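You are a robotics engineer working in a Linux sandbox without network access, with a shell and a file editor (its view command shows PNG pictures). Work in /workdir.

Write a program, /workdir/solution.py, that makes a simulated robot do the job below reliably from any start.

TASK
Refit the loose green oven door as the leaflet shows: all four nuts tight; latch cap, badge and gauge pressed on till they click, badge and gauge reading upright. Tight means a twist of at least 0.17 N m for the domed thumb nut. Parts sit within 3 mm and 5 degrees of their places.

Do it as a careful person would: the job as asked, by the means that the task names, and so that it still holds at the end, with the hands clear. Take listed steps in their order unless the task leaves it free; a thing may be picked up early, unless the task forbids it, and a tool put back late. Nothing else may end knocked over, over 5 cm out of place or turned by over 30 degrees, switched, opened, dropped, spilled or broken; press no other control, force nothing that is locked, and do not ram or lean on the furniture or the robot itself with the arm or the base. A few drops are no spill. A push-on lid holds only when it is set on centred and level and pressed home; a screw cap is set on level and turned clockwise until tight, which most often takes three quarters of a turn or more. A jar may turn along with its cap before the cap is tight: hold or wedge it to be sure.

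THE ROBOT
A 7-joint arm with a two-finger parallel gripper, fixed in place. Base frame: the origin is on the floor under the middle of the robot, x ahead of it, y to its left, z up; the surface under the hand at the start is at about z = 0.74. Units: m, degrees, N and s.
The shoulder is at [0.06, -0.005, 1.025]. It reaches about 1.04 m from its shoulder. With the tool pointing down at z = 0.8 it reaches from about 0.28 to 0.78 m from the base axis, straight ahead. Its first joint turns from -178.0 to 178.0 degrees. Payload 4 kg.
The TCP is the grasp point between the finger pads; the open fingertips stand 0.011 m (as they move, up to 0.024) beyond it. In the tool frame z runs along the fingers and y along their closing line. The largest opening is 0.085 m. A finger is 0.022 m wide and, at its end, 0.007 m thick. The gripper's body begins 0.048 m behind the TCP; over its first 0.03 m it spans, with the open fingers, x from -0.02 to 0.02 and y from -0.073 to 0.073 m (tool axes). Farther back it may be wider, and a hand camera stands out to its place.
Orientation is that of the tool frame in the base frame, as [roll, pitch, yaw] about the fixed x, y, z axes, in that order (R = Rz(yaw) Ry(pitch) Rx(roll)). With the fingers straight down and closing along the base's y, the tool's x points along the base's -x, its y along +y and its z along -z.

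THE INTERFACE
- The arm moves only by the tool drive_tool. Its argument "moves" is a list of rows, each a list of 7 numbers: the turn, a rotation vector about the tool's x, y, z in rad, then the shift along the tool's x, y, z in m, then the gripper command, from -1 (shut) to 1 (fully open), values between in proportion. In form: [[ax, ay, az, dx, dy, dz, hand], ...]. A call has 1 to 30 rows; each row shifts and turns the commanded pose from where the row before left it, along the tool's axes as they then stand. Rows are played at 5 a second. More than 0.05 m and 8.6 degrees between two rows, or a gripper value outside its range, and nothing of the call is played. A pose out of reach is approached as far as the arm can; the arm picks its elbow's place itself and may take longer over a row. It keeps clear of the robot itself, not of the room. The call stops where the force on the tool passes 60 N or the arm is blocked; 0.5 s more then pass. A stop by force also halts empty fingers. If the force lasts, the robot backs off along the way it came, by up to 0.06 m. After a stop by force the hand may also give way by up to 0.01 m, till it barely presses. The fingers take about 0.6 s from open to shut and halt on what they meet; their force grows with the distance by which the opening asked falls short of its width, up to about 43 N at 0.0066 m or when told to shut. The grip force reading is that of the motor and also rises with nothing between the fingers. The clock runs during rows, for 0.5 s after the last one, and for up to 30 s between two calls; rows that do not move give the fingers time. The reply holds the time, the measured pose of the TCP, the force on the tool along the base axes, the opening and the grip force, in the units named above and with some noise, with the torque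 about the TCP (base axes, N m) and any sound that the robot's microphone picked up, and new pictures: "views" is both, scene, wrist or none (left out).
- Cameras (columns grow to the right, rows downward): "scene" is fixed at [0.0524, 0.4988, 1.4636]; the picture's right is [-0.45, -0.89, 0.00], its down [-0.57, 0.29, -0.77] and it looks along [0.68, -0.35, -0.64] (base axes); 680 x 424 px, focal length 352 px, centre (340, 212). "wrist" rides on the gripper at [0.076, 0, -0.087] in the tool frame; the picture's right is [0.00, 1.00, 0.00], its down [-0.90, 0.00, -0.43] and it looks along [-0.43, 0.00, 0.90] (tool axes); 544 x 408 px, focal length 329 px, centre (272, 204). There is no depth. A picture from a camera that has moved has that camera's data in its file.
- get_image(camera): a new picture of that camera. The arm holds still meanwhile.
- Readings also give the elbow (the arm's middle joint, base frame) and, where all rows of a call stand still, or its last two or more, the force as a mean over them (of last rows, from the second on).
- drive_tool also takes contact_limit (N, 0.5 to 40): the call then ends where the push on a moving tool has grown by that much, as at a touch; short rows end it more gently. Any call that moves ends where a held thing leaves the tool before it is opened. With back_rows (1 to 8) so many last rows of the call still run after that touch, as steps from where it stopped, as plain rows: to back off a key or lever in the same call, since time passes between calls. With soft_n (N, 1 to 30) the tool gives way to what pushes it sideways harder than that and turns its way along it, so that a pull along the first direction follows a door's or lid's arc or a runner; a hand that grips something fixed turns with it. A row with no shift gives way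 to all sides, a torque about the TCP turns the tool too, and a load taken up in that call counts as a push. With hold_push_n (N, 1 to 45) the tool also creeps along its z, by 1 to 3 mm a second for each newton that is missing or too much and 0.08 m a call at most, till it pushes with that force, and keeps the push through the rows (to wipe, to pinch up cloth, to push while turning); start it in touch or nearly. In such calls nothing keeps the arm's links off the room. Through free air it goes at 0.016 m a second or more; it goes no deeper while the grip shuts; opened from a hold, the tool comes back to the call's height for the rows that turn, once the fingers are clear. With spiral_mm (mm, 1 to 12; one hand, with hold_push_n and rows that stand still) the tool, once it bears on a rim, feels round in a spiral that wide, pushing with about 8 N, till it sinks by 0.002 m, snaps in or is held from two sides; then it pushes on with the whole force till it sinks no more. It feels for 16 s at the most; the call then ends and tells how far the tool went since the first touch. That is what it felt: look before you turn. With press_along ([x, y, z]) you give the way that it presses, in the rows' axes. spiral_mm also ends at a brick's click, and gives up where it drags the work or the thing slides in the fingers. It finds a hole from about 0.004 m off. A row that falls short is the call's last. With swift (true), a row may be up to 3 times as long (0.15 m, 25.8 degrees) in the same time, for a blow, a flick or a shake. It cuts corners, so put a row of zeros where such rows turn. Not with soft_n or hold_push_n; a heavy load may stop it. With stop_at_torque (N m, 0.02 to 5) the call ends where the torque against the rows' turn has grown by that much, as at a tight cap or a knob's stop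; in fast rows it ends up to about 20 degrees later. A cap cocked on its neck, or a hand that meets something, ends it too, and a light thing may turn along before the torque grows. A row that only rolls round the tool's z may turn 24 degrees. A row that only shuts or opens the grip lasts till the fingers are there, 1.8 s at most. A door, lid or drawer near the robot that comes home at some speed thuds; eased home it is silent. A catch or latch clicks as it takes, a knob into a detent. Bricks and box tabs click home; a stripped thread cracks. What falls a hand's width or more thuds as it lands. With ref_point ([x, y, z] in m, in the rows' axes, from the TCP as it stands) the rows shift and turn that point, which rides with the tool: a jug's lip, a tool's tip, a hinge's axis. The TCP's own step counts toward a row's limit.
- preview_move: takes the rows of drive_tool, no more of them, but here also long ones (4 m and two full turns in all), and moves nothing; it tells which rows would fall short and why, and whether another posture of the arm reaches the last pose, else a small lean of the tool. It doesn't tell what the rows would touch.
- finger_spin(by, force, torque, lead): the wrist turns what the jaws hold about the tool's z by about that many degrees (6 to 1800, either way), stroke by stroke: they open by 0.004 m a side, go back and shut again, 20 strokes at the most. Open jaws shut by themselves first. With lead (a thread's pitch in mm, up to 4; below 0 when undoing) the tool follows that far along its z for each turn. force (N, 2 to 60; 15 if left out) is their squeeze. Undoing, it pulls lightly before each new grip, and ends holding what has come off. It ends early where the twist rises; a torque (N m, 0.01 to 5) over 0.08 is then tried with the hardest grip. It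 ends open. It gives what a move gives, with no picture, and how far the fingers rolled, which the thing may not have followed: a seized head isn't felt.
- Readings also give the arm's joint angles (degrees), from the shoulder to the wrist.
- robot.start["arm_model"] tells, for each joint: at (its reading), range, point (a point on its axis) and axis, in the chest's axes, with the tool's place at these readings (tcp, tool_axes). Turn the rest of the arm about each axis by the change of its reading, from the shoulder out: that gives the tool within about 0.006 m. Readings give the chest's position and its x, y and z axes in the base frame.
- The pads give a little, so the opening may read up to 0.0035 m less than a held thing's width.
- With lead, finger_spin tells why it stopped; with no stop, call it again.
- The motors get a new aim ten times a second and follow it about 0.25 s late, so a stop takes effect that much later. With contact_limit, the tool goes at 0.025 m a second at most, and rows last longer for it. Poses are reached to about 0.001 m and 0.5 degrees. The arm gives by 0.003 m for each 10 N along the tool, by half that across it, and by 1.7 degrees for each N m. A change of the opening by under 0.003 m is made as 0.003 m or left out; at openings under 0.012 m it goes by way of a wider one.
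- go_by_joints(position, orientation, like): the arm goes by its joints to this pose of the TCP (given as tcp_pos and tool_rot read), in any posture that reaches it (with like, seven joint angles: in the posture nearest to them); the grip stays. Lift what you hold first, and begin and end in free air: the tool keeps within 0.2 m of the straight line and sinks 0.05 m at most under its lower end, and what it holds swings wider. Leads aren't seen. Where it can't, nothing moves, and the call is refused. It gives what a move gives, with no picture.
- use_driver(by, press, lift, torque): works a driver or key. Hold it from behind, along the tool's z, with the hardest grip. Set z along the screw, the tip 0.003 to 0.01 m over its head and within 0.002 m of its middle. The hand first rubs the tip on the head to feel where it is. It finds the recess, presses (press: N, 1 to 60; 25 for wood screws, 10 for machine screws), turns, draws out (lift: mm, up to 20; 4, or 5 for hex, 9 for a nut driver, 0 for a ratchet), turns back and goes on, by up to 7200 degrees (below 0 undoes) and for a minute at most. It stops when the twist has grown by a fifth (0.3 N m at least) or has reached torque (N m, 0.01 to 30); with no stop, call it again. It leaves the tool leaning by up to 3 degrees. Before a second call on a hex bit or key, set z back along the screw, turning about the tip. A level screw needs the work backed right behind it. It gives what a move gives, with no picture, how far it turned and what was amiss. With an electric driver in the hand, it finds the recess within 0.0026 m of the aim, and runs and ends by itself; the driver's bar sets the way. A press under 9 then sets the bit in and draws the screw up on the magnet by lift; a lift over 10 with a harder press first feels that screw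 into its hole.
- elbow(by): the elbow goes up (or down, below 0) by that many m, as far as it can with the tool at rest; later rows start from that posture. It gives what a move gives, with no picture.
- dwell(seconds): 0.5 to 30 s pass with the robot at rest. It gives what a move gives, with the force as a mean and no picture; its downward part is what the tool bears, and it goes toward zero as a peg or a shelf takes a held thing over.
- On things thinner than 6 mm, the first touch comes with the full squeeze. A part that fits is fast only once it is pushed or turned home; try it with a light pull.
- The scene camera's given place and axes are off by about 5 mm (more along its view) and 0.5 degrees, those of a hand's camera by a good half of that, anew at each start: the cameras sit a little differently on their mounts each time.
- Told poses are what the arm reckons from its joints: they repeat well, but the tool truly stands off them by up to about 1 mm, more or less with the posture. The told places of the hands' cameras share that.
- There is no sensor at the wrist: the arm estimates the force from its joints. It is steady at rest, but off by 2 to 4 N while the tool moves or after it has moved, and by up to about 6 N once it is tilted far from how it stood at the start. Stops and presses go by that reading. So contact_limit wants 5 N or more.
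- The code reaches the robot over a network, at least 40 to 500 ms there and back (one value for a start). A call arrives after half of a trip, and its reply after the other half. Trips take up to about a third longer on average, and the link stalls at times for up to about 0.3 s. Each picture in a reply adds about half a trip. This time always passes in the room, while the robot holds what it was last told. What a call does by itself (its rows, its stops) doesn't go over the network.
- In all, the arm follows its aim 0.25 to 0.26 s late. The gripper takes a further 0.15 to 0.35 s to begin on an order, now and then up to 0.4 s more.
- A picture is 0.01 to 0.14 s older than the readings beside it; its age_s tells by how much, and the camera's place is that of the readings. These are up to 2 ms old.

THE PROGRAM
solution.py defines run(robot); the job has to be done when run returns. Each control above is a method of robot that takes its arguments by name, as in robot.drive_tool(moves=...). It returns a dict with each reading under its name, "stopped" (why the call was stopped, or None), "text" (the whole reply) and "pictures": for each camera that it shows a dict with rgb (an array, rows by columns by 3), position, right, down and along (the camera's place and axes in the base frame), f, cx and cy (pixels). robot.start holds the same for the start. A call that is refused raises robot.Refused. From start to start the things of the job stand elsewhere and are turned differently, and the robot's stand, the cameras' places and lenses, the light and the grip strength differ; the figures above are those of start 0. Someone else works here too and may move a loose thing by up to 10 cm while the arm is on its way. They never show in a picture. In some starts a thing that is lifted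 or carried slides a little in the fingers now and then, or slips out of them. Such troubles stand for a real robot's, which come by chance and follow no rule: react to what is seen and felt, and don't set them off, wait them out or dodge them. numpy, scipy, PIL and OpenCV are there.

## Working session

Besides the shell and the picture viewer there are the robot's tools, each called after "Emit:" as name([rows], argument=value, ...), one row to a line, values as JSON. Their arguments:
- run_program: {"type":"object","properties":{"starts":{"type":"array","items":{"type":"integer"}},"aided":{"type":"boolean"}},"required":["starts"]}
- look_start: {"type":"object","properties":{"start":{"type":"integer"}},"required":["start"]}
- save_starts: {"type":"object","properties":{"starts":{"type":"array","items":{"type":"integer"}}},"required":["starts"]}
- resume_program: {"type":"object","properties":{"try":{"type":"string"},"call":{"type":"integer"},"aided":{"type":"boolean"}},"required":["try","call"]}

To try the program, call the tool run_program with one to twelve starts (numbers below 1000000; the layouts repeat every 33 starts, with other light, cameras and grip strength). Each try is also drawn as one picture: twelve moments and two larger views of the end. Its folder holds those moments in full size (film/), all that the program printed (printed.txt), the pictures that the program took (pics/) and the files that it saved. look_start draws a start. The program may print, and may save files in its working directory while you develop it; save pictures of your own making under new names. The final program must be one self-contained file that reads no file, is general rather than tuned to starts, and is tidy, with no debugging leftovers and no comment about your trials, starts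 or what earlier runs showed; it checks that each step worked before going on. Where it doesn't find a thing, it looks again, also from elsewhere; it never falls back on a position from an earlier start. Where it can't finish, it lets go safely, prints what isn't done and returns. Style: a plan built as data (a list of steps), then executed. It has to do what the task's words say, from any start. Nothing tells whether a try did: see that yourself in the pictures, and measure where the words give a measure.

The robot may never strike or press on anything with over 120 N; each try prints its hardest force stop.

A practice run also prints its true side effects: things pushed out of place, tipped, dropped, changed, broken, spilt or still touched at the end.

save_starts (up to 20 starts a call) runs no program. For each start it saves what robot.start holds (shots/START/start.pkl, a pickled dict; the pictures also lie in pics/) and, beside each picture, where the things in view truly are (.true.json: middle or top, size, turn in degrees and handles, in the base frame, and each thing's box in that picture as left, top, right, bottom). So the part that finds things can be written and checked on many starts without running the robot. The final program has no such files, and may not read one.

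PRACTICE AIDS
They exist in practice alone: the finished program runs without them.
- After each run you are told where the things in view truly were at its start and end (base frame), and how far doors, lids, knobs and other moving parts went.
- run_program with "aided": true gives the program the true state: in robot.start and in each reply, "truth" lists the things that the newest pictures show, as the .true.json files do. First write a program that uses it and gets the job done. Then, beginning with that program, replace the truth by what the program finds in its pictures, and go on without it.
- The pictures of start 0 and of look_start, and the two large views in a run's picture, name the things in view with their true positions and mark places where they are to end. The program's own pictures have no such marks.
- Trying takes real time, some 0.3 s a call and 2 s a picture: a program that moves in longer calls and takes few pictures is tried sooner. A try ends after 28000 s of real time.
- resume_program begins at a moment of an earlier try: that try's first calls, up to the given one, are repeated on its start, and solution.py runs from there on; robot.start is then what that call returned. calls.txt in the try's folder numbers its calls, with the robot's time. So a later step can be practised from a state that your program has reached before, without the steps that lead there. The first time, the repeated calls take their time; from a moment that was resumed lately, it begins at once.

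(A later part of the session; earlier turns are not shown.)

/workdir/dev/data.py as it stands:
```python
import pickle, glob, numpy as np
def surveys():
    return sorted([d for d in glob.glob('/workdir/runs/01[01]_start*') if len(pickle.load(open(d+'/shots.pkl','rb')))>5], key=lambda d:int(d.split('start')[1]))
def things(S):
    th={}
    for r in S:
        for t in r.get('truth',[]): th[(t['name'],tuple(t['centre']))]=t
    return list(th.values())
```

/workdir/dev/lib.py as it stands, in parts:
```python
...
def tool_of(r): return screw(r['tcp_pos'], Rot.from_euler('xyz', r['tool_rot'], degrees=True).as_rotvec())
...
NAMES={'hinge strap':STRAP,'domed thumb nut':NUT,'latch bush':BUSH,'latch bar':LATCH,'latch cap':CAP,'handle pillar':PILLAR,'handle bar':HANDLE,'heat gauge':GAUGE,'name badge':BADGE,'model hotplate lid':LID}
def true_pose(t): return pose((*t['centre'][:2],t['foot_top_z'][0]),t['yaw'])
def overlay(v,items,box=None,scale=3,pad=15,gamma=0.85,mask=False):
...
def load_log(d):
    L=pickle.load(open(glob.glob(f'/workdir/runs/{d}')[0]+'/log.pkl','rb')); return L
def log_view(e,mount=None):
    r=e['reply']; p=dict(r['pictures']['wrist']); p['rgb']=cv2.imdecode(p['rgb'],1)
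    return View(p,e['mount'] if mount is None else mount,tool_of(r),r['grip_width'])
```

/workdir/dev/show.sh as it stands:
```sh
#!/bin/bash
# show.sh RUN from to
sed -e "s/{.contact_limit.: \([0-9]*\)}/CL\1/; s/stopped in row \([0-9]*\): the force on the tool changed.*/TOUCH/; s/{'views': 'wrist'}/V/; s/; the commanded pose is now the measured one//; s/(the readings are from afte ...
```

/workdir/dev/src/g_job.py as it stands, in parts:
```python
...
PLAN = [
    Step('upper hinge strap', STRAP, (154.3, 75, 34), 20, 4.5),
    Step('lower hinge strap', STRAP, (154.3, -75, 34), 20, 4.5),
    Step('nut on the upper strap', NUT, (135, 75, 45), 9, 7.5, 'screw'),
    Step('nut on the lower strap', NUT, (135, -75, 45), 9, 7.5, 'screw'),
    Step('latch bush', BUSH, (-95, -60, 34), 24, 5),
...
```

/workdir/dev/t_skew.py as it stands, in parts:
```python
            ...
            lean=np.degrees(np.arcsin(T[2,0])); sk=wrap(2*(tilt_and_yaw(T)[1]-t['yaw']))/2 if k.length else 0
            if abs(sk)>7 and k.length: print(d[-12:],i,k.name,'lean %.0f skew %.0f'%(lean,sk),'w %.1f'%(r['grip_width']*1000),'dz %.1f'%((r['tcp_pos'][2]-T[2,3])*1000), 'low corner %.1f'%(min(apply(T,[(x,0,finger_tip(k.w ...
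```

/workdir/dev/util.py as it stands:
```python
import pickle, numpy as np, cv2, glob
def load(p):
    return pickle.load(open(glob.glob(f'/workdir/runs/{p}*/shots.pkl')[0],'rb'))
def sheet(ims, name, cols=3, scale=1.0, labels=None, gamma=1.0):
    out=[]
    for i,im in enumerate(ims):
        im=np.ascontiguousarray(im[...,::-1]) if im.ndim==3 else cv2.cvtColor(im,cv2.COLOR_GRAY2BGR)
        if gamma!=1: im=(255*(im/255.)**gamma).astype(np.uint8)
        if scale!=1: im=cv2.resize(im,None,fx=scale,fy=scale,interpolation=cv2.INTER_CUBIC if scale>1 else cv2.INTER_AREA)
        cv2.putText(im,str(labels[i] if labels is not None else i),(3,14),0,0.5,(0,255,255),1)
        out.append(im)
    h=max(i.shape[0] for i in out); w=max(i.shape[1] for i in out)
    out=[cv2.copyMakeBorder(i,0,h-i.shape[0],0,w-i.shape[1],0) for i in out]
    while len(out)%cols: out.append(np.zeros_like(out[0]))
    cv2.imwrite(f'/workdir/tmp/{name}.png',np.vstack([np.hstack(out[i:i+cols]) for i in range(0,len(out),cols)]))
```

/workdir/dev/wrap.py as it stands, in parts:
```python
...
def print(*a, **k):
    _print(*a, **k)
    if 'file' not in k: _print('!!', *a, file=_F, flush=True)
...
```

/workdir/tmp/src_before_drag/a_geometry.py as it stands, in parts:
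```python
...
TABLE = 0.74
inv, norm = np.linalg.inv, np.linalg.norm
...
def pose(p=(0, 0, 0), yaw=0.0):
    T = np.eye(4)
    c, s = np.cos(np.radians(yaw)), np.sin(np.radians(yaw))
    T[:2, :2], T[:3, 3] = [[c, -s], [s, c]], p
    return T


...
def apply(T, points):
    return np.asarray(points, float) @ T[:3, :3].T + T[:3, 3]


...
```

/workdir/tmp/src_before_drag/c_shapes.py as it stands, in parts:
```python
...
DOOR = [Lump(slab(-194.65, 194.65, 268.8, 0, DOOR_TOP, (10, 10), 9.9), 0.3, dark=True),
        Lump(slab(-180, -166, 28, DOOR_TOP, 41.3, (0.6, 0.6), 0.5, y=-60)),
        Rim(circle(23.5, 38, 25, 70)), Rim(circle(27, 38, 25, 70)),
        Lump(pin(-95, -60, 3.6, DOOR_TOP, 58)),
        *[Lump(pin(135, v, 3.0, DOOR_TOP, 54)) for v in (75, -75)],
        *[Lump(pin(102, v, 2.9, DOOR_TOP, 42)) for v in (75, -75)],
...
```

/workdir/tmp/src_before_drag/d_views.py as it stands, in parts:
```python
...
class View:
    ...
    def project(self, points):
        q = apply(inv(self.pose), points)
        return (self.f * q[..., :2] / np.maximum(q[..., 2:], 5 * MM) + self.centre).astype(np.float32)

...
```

```bash
cd /workdir/dev; cat > t_188.py <<'E'
from lib import *
L=load_log('015_start188'); 
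idx=[i for i,e in enumerate(L) if e.get('where')==['tour'] and e['reply'].get('pictures')]
door=L[idx[11]]['door']; mount=L[idx[11]]['mount']
first=[i for i,e in enumerate(L) if e.get('loose')][0]
print([(n,(apply(inv(door),p[:3,3])[:2]*1000).round().tolist()) for n,p in L[first]['loose'] if n in('nut','hotplate lid')])
print([(apply(inv(door),t['centre'])*1000).round().tolist() for t in L[idx[21]]['reply']['truth'] if 'nut' in t['name']])
P=np.array([0.751,0.391,0.749]); ims=[];lab=[]
for i in idx[:11]:
    v=log_view(L[i],mount); q=v.project(P[None])[0]
    if 0<q[0]<544 and 0<q[1]<408:
        ims.append(overlay(v,[(NUT.shape,pose((*P[:2],TABLE)))],np.r_[q-60,q+60],3)); lab.append(str(i))
sheet(ims,'a',cols=4,labels=lab)
E
python t_188.py
```

```text
[('nut', [237.0, 83.0]), ('nut', [247.0, -77.0]), ('hotplate lid', [433.0, -95.0]), ('hotplate lid', [432.0, -26.0]), ('nut', [228.0, 183.0]), ('nut', [42.0, -182.0])]
[[40.0, -178.0, 9.0], [245.0, -76.0, 9.0], [235.0, 82.0, 9.0], [226.0, 182.0, 9.0]]
```

View /workdir/tmp/a.png

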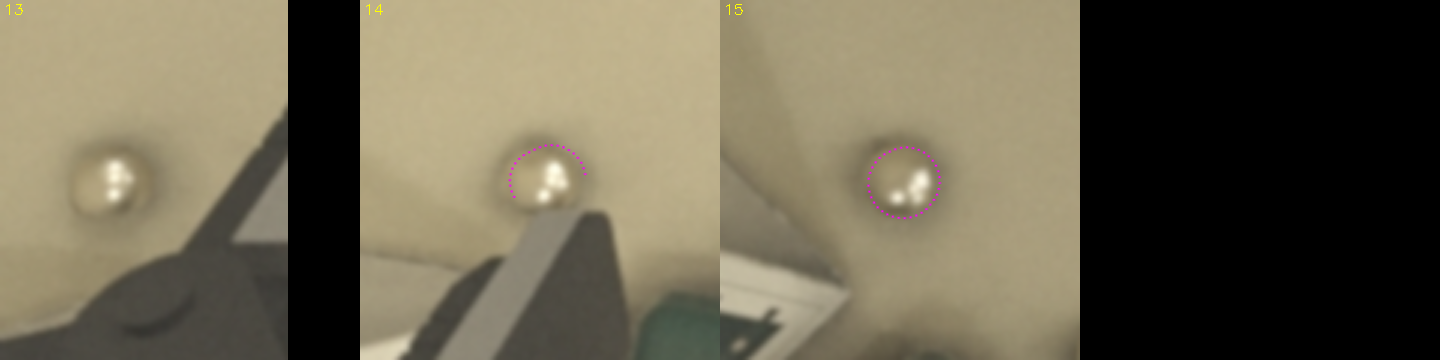

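```bash
cd /workdir/dev; cat > t_188.py <<'E'
from lib import *
L=load_log('015_start188'); last=None;lt=None
for i,e in enumerate(L[:300]):
    if e.get('door') is None: continue
    door=e['door']
    s=sorted(tuple((apply(inv(door),p[:3,3])[:2]*100).round().astype(int).tolist()) for n,p in e['loose'] if n=='nut')
    t=sorted(tuple((apply(inv(door),t['centre'])*100).round().astype(int).tolist()) for t in e['reply'].get('truth',[]) if 'nut' in t['name']) if e['reply'].get('pictures') else lt
    if s!=last or t!=lt: print(i,e['step'],e['where'],s,'|',t)
    last,lt=s,t
E
python t_188.py | head -30; ./show.sh 015_start188 40 100 150 | grep -v "elbow" | cut -c1-120 | head -70
```

```text
16 0 ['line_up'] [(4, -18), (23, 18), (24, 8), (25, -8)] | [(4, -18, 1), (23, 8, 1), (23, 18, 1), (25, -8, 1)]
54 2 ['line_up'] [(4, -18), (23, 8), (23, 18), (25, -8)] | [(4, -18, 1), (23, 8, 1), (23, 18, 1), (25, -8, 1)]
60 2 ['search_near'] [(4, -18), (23, 18), (25, -8)] | [(4, -18, 1), (23, 8, 1), (23, 18, 1), (25, -8, 1)]
64 2 ['line_up'] [(4, -18), (23, 18), (25, -7)] | [(4, -18, 1), (23, 8, 1), (23, 18, 1), (25, -8, 1)]
70 2 ['let_go'] [(4, -18), (6, -2), (23, 18)] | [(4, -18, 1), (23, 8, 1), (23, 18, 1), (25, -8, 1)]
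79 2 ['set_on'] [(4, -18), (6, -2), (23, 18)] | [(4, -18, 1), (14, 7, 7), (23, 8, 1), (23, 18, 1)]
83 2 ['screw_down'] [(4, -18), (23, 18)] | [(4, -18, 1), (14, 7, 7), (23, 8, 1), (23, 18, 1)]
88 3 ['line_up'] [(4, -18), (23, 18)] | [(4, -18, 1), (14, 8, 6), (23, 8, 1), (23, 18, 1)]
89 3 ['line_up'] [(4, -18), (22, 18)] | [(4, -18, 1), (14, 8, 6), (23, 8, 1), (23, 18, 1)]
95 3 ['let_go'] [(0, -2), (4, -18)] | [(4, -18, 1), (14, 8, 6), (23, 8, 1), (23, 18, 1)]
104 3 ['set_on'] [(0, -2), (4, -18)] | [(4, -18, 1), (13, -8, 7), (14, 8, 6), (23, 8, 1)]
108 3 ['screw_down'] [(4, -18)] | [(4, -18, 1), (13, -8, 7), (14, 8, 6), (23, 8, 1)]
114 4 ['line_up'] [(4, -18)] | [(4, -18, 1), (14, -7, 6), (14, 8, 6), (23, 8, 1)]
211 10 ['line_up'] [(4, -18)] | [(9, -17, 1), (14, -7, 6), (14, 8, 6), (23, 8, 1)]
212 10 ['search_near'] [] | [(13, -16, 1), (14, -7, 6), (14, 8, 6), (23, 8, 1)]
215 10 ['line_up'] [(14, -16)] | [(13, -16, 1), (14, -7, 6), (14, 8, 6), (23, 8, 1)]
216 10 ['line_up'] [(13, -15)] | [(13, -16, 1), (14, -7, 6), (14, 8, 6), (23, 8, 1)]
222 10 ['let_go'] [(0, -3)] | [(13, -16, 1), (14, -7, 6), (14, 8, 6), (23, 8, 1)]
230 10 ['shut_on'] [(0, -4)] | [(13, -16, 1), (14, -7, 6), (14, 8, 6), (23, 8, 1)]
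231 10 ['set_on'] [(0, -4)] | [(-17, 2, 10), (14, -7, 6), (14, 8, 6), (23, 8, 1)]
235 10 ['screw_down'] [] | [(-17, 2, 10), (14, -7, 6), (14, 8, 6), (23, 8, 1)]
238 11 ['tour'] [] | [(-17, 2, 8), (14, -7, 6), (14, 8, 6), (23, 8, 1)]
250 11 ['line_up'] [(-48, 16)] | [(-17, 3, 9), (14, -8, 6), (14, 7, 6), (23, 8, 1)]
251 11 ['search_near'] [] | [(-17, 3, 9), (14, -8, 6), (14, 7, 6), (23, 8, 1)]
266 11 ['line_up'] [(-48, 15)] | [(-17, 3, 9), (14, -8, 6), (14, 7, 6), (23, 8, 1)]
267 11 ['search_near'] [] | [(-17, 3, 9), (14, -8, 6), (14, 7, 6), (23, 8, 1)]
284 11 ['search_near'] [] | [(-17, 2, 9), (14, -8, 6), (14, 7, 6), (23, 8, 1)]
  #40 113s tour 9V uvz 66.5 13.1 153.3 F 2 0 -3 w 22.9 J 54 38 19 85 -8 44 -17  
  #41 116s tour 10V uvz 92.8 -99.2 153.7 F 2 0 -4 w 22.9 J 72 40 45 92 -14 58 -79  
  #43 120s tour 6V uvz 269.2 -110.1 251.5 F 2 0 -3 w 22.9 J 37 31 18 79 9 67 -77  
  #44 121s tour 5V uvz 319.3 29.5 261.8 F 0 -1 -3 w 22.9 J 28 46 9 48 7 74 -49  
  #45 123s tour 6V uvz 291.0 146.0 249.8 F 0 0 -3 w 22.9 J 27 55 1 34 6 68 -23  
  #46 129s set_on 22V uvz 149.2 -75.0 88.2 F 0 0 -3 w 22.9 J 12 46 -30 86 26 54 85  
     fit check_grip 0.46 -0.2 0.1 -0.0 -0.0 0.0 -0.0
     fit check_grip 0.34 1.6 0.1 -0.0 -0.0 0.0 -0.0
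     fit check_grip 0.36 -1.5 0.2 -0.0 -0.0 -0.0 -0.0
     fit check_grip 0.29 1.2 0.2 -0.0 -0.0 0.0 0.0
     fit check_grip 0.31 -1.8 0.2 -0.0 -0.0 -0.0 -0.0
     fit sight_door 0.05 0.0 0.0 -0.0 0.0 0.0 0.0
  #47 130s set_on 2 uvz 149.6 -75.3 84.6 F 1 0 -2 w 22.9 J 12 47 -30 87 26 54 85  
  #48 133s set_on 9CL6 uvz 149.9 -74.7 59.4 F 2 -1 1 w 22.9 J 13 49 -29 88 28 51 83  
  #49 135s let_go 1 uvz 149.9 -74.9 59.4 F 0 0 0 w 35.7 J 13 49 -29 88 28 51 83  
  #50 136s let_go 4 uvz 149.8 -75.1 97.9 F 1 0 -1 w 35.7 J 13 45 -30 86 26 56 85  
  #52 139s inspect 2V uvz 150.1 -75.0 138.5 F 0 1 0 w 84.7 J 23 39 -12 84 8 58 99  
     fit inspect 0.49 -0.9 0.0 -0.0 0.0 0.0 -0.2
== 2 nut on the upper strap real 429
  #53 143s line_up 12V uvz 245.4 78.4 125.9 F 2 1 -1 w 84.7 J 1 71 -25 37 -21 79 99  
     rec 0.32 0.32 0.32 0.32 0.32 0.32
  #54 146s line_up 7V uvz 243.4 78.3 66.0 F 2 0 -1 w 84.7 J 1 76 -26 38 -21 74 103  
     rec 0.36 0.36 0.36 0.36 0.36 0.36
  #55 148s grasp 4 uvz 241.7 75.1 67.2 F -5 -4 2 w 43.5 J 1 76 -26 38 -21 75 103  
  #56 149s grasp 4 uvz 242.8 75.5 67.8 F -11 -7 5 w 44.4 J 1 76 -26 38 -21 75 103  
  #57 151s grasp 4 uvz 243.2 77.4 67.8 F -14 -9 7 w 44.7 J 1 76 -26 37 -20 76 103  
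  #58 152s grasp 8CL10 uvz 243.3 77.0 67.5 F -2 -3 1 w 43.5 J 1 76 -26 36 -20 76 103 TOUCH
  #59 153s grasp 1 uvz 243.2 78.1 106.3 F 3 2 -3 w 42.9 J 1 73 -26 36 -21 78 101  
  #60 158s search_near 25V uvz 246.8 86.9 231.7 F 2 0 0 w 84.7 J 35 59 19 26 -4 89 -60  
  #61 162s search_near 13V uvz 238.2 95.9 231.7 F 2 1 0 w 84.7 J 28 51 3 43 -3 72 1  
  #62 165s search_near 13V uvz 225.3 93.9 231.8 F 1 0 -1 w 84.7 J 20 60 -12 25 -2 89 61  
  #63 170s line_up 22V uvz 248.4 -76.5 128.2 F 1 1 0 w 84.7 J 19 48 13 68 -23 74 -46  
     rec 0.20 0.20 0.18 0.20 0.20 0.19
  #64 173s line_up 7V uvz 249.2 -69.9 66.9 F 1 0 0 w 84.7 J 19 54 12 70 -24 68 -45  
     rec 0.18 0.20 0.20 0.18 0.21 0.21
  #65 175s grasp 4 uvz 248.5 -73.8 67.7 F 3 -1 -1 w 42.9 J 19 53 12 71 -24 68 -44  
  #66 177s grasp 8CL10 uvz 249.3 -74.0 28.2 F 2 1 1 w 42.9 J 19 56 12 72 -25 63 -43  
  #67 178s shut_on 1 uvz 249.3 -74.0 28.2 F 1 1 0 w 24.1 J 19 56 12 72 -25 63 -43  
  #68 182s put_down 16 uvz 60.3 -14.8 74.1 F 1 0 -1 w 24.1 J 40 60 0 54 -2 82 -4  
  #69 184s put_down 5CL6 uvz 59.8 -15.8 61.9 F 2 0 1 w 24.1 J 40 60 0 55 -1 80 -4 TOUCH
  #70 186s let_go 1 uvz 59.8 -15.8 61.9 F 2 0 1 w 37.1 J 40 60 0 55 -1 80 -4  
  #71 187s let_go 4 uvz 60.0 -15.6 102.1 F 1 -1 -1 w 37.1 J 40 58 0 53 -1 85 -4  
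  #72 189s line_up 7 uvz 60.1 -17.5 100.5 F 0 0 -1 w 85.3 J 39 46 -2 76 2 58 4  
  #73 191s grasp 4 uvz 60.3 -18.4 100.3 F 1 1 0 w 44.4 J 39 46 -2 77 2 57 4  
  #74 193s grasp 8CL10 uvz 59.5 -17.9 59.7 F 0 0 2 w 44.4 J 39 49 -2 79 2 52 3  
  #75 195s shut_on 1 uvz 59.5 -17.9 59.9 F 0 0 1 w 24.9 J 39 49 -2 79 2 52 3  
  #76 196s grasp 1 uvz 59.5 -17.9 59.9 F 0 0 1 w 35.7 J 39 49 -2 79 2 52 3  
  #77 199s grasp 12 uvz 59.5 -18.2 59.8 F 1 0 0 w 35.7 J 51 50 21 79 -19 55 -71  
  #78 201s shut_on 1 uvz 59.5 -18.1 60.1 F 2 0 0 w 24.1 J 51 50 21 79 -19 55 -71  
  #79 204s set_on 15V uvz 134.8 74.7 89.1 F 2 0 0 w 24.1 J 35 60 2 47 -2 72 1  
     fit sight_door 0.39 -0.1 0.8 -0.0 -0.0 -0.0 0.0
  #80 205s set_on 2 uvz 134.8 75.1 84.9 F 1 0 0 w 24.1 J 35 61 2 46 -2 73 1  
  #81 207s set_on 6CL6 uvz 135.6 76.5 78.4 F 1 0 0 w 24.1 J 35 62 2 46 -2 72 1 TOUCH
  #82 208s set_on 4{P: 10} uvz 135.6 76.3 78.4 F -1 0 9 w 24.1 J 35 62 2 47 -2 71 1  
  #83 230s screw_down finger_spin uvz 135.2 77.0 77.7 F 1 -1 0 w 36.0 J 41 62 21 47 -20 73 -111 twist (quick) {fingers r
  #84 231s let_go 1 uvz 135.2 77.0 77.7 F 1 -1 0 w 48.7 J 41 62 21 47 -20 73 -111  
  #85 232s let_go 4 uvz 135.3 76.7 117.7 F 0 0 -1 w 48.7 J 41 60 21 44 -19 78 -112  
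== 3 nut on the lower strap real 714
  #86 234s let_go 1 uvz 135.3 76.8 117.6 F 0 0 -1 w 62.1 J 41 60 21 44 -19 78 -112  
  #87 235s let_go 4 uvz 135.0 76.6 157.7 F 1 0 -1 w 62.1 J 41 58 22 40 -19 83 -112  
  #88 241s line_up 25V uvz 229.9 179.0 127.4 F 1 0 -2 w 84.7 J 15 68 -19 34 -8 62 57  
     rec 0.22 0.22 0.22 0.32 0.22 0.22
  #89 244s line_up 9V uvz 229.8 177.4 66.7 F 2 1 -2 w 84.7 J 10 79 -28 26 -12 66 81  
     rec 0.34 0.34 0.34 0.34 0.34 0.34
  #90 246s grasp 4 uvz 230.0 177.5 66.6 F 1 0 -1 w 42.0 J 10 79 -28 26 -12 66 81  
  #91 249s grasp 8CL10 uvz 229.8 177.2 26.3 F 2 0 -1 w 42.0 J 10 82 -28 26 -12 64 83  
  #92 250s shut_on 1 uvz 230.0 177.6 27.2 F 2 0 0 w 24.4 J 10 82 -28 26 -12 64 83  
  #93 254s put_down 12 uvz 2.3 -26.6 73.9 F 0 0 0 w 24.4 J 19 46 -35 123 -34 -29 50  
  #94 256s put_down 5CL6 uvz 1.6 -25.1 60.8 F 2 0 0 w 24.4 J 19 48 -35 123 -32 -31 49  
  #95 257s let_go 1 uvz 1.2 -26.2 59.8 F 2 -1 0 w 37.1 J 20 48 -35 123 -33 -30 50  
```

```bash
cd /workdir/dev; cat > t_drop.py <<'E'
from lib import *
import os
for d in sorted(glob.glob('/workdir/runs/'+sys.argv[1])):
    L=pickle.load(open(d+'/log.pkl','rb')); picks=0
    for i,e in enumerate(L):
        r=e['reply']
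        if e.get('where')==['shut_on']: picks+=1
        if 'left the tool' in str(r.get('stopped')) and e.get('step') is not None:
            k=PLAN[e['step']].kind; door=e['door']
            j=max(j for j in range(i) if L[j].get('where') in(['shut_on'],['grasp']) and L[j]['kw']['moves'][0][6]==-1)
            a=np.array(L[j]['reply']['tcp_pos']); b=np.array(r['tcp_pos'])
            n=[x['reply'] for x in L[i:] if x['reply'].get('pictures') and x['reply'].get('truth')]
            before=[t for x in L[:j] if x['reply'].get('pictures') for t in [x['reply'].get('truth',[])]][-1]
            c=[t for t in (n[min(2,len(n)-1)]['truth'] if n else []) if NAMES.get(t['name']) is k and all(norm(np.subtract(t['centre'],o['centre']))>0.002 for o in before if o['name']==t['name'])]
            t=min(c,key=lambda t:norm(t['centre']-b),default=None)
            f=lambda p:(apply(inv(door),p)*1000).round().astype(int).tolist()
            print(d[-12:],i,k.name,r['stopped'][8:17],'of',len(e['kw']['moves']),'dt %.1f'%(r['t']-L[j]['reply']['t']),'lean %.0f'%np.degrees(np.arcsin(tool_of(L[j]['reply'])[2,0])),'from',f(a),'stop',f(b),'lands',t and (f(t['centre']),t['tilt']),r.get('heard'))
    print(d[-12:],'picks',picks)
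E
python t_drop.py '01[35]_*' | grep -v picks; python - <<'E'
from lib import *
L=load_log('015_start188')
ims=[]
for i in (32,46):
    for j in range(i,i-4,-1):
        if L[j]['where']==['set_on'] and L[j]['reply'].get('pictures'): break
    e=L[j]; v=log_view(e); ims.append(overlay(v,[(DOOR,e['door'])],(0,0,544,408),1.3,mask=True))
sheet(ims,'a',cols=2)
E
```

```text
013_start104 122 pillar in row 5: of 16 dt 1.8 lean 10 from [-389, 84, 34] stop [-382, 82, 128] lands ([-356, 78, 10], 90) None
013_start104 322 pillar in row 3: of 3 dt 65.9 lean 10 from [-351, 87, 34] stop [-230, 291, 214] lands None None
013_start109 122 latch bar in row 5: of 22 dt 1.5 lean -0 from [-355, 162, 26] stop [-348, 94, 120] lands ([-343, 113, 17], 0) thud
013_start109 235 nut in row 4: of 16 dt 1.3 lean -0 from [317, 6, 26] stop [317, 6, 119] lands ([302, 3, 9], 0) None
013_start114 247 latch cap in row 3: of 3 dt 439.8 lean -15 from [-38, -185, 29] stop [-44, 252, 182] lands None None
013_start117 54 nut in row 4: of 13 dt 1.5 lean 0 from [373, -91, 26] stop [356, -78, 96] lands None None
013_start117 181 nut in row 4: of 17 dt 1.5 lean 0 from [282, -190, 27] stop [262, -180, 121] lands ([293, -212, 9], 0) None
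015_start172 86 nut in row 8: of 13 dt 2.2 lean -10 from [352, 168, 28] stop [189, 63, 106] lands ([251, 103, 9], 0) None
015_start172 267 badge in row 4: of 22 dt 1.8 lean -0 from [-336, 268, 26] stop [-336, 242, 130] lands ([-331, 270, 5], 0) None
015_start172 278 badge in row 5: of 19 dt 1.9 lean 25 from [-332, 266, 28] stop [-331, 205, 132] lands ([-285, 91, 14], 90) None
015_start172 290 badge in row 15 of 30 dt 3.9 lean -10 from [-354, 285, 27] stop [-250, 70, 132] lands ([-285, 91, 14], 90) thud
015_start177 127 latch bar in row 4: of 13 dt 1.4 lean -0 from [-327, 79, 26] stop [-327, 79, 120] lands ([-348, 56, 17], 0) None
015_start177 192 pillar in row 4: of 20 dt 1.6 lean 15 from [-385, 278, 34] stop [-386, 256, 130] lands ([-356, 274, 10], 90) None
015_start183 137 latch bar in row 5: of 11 dt 1.8 lean -0 from [96, -5, 60] stop [55, -15, 120] lands ([63, -14, 51], 0) None
015_start184 192 nut in row 4: of 16 dt 1.4 lean -0 from [277, -154, 26] stop [277, -155, 121] lands ([283, -153, 9], 0) None
```

View /workdir/tmp/a.png

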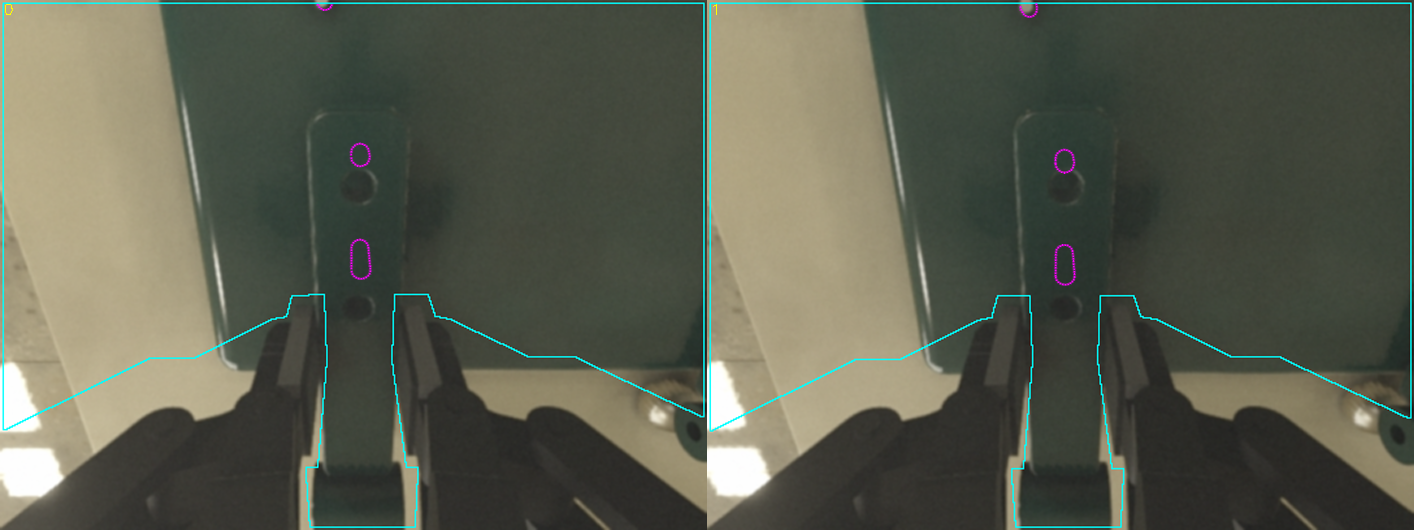

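```bash
cd /workdir/dev; cat > drops.py <<'E'
from lib import *
def drop_cases():
    p='/workdir/tmp/drops.pkl'
    if os.path.exists(p): return pickle.load(open(p,'rb'))
    out=[]
    for d in sorted(glob.glob('/workdir/runs/014_*')):
        L=pickle.load(open(d+'/log.pkl','rb')); lf=[t for e in L[:13] for t in e['reply'].get('truth',[]) if t['name']=='leaflet']
        for i,e in enumerate(L):
            if e.get('dropped'): out.append(dict(run=d[-3:],i=i,t=e['dropped'],es=L[i-2:i+1],leaflet=true_pose(lf[0])@pose((0,-.0965,0)),fitted=[],place=None))
    for run,i0 in (('013_start104',122),('015_start172',290),('015_start177',192),('015_start183',137)):
        L=load_log(run); idx=[i for i in range(i0,len(L)) if L[i]['where']==['search_near'] and L[i]['reply'].get('pictures')][:3]
        k=PLAN[L[i0]['step']].kind; lf=[t for e in L[:13] for t in e['reply'].get('truth',[]) if t['name']=='leaflet']
        t=min((t for j in idx for t in L[j]['reply']['truth'] if NAMES.get(t['name']) is k),key=lambda t:norm(np.subtract(t['centre'],L[i0]['reply']['tcp_pos'])))
        out.append(dict(run=run[-3:],i=idx[-1],t=t,es=[L[j] for j in idx],leaflet=true_pose(lf[0])@pose((0,-.0965,0)),fitted=list(range(L[i0]['step']))))
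    pickle.dump(out,open(p,'wb')); return out
import os
E
cat > t_dv.py <<'E'
from drops import *
C=drop_cases(); print(len(C)); print(C[0]['t'])
for name,sel in (('a',[c for c in C if c['t']['foot_top_z'][0]>0.76]),('b',[c for c in C if c['t']['tilt']>8 and c['t']['foot_top_z'][0]<0.76])):
    ims=[];lab=[]
    for c in sel:
        v=log_view(c['es'][1]); q=v.project(np.array([c['t']['centre']]))[0]
        h=70 if NAMES[c['t']['name']].length else 35
        ims.append(cv2.resize(overlay(v,[],np.r_[q-h,q+h],3),(200,200))); lab.append('%s/%d %s %d'%(c['run'],c['i'],c['t']['name'][-6:],c['t']['tilt']))
    sheet(ims,name,cols=7,labels=lab)
E
python t_dv.py
```

```text
173
{'name': 'hinge strap', 'centre': [0.603, -0.299, 0.751], 'size': [0.138, 0.03, 0.022], 'yaw': 16.0, 'tilt': 0, 'foot_top_z': [0.74, 0.762]}
```

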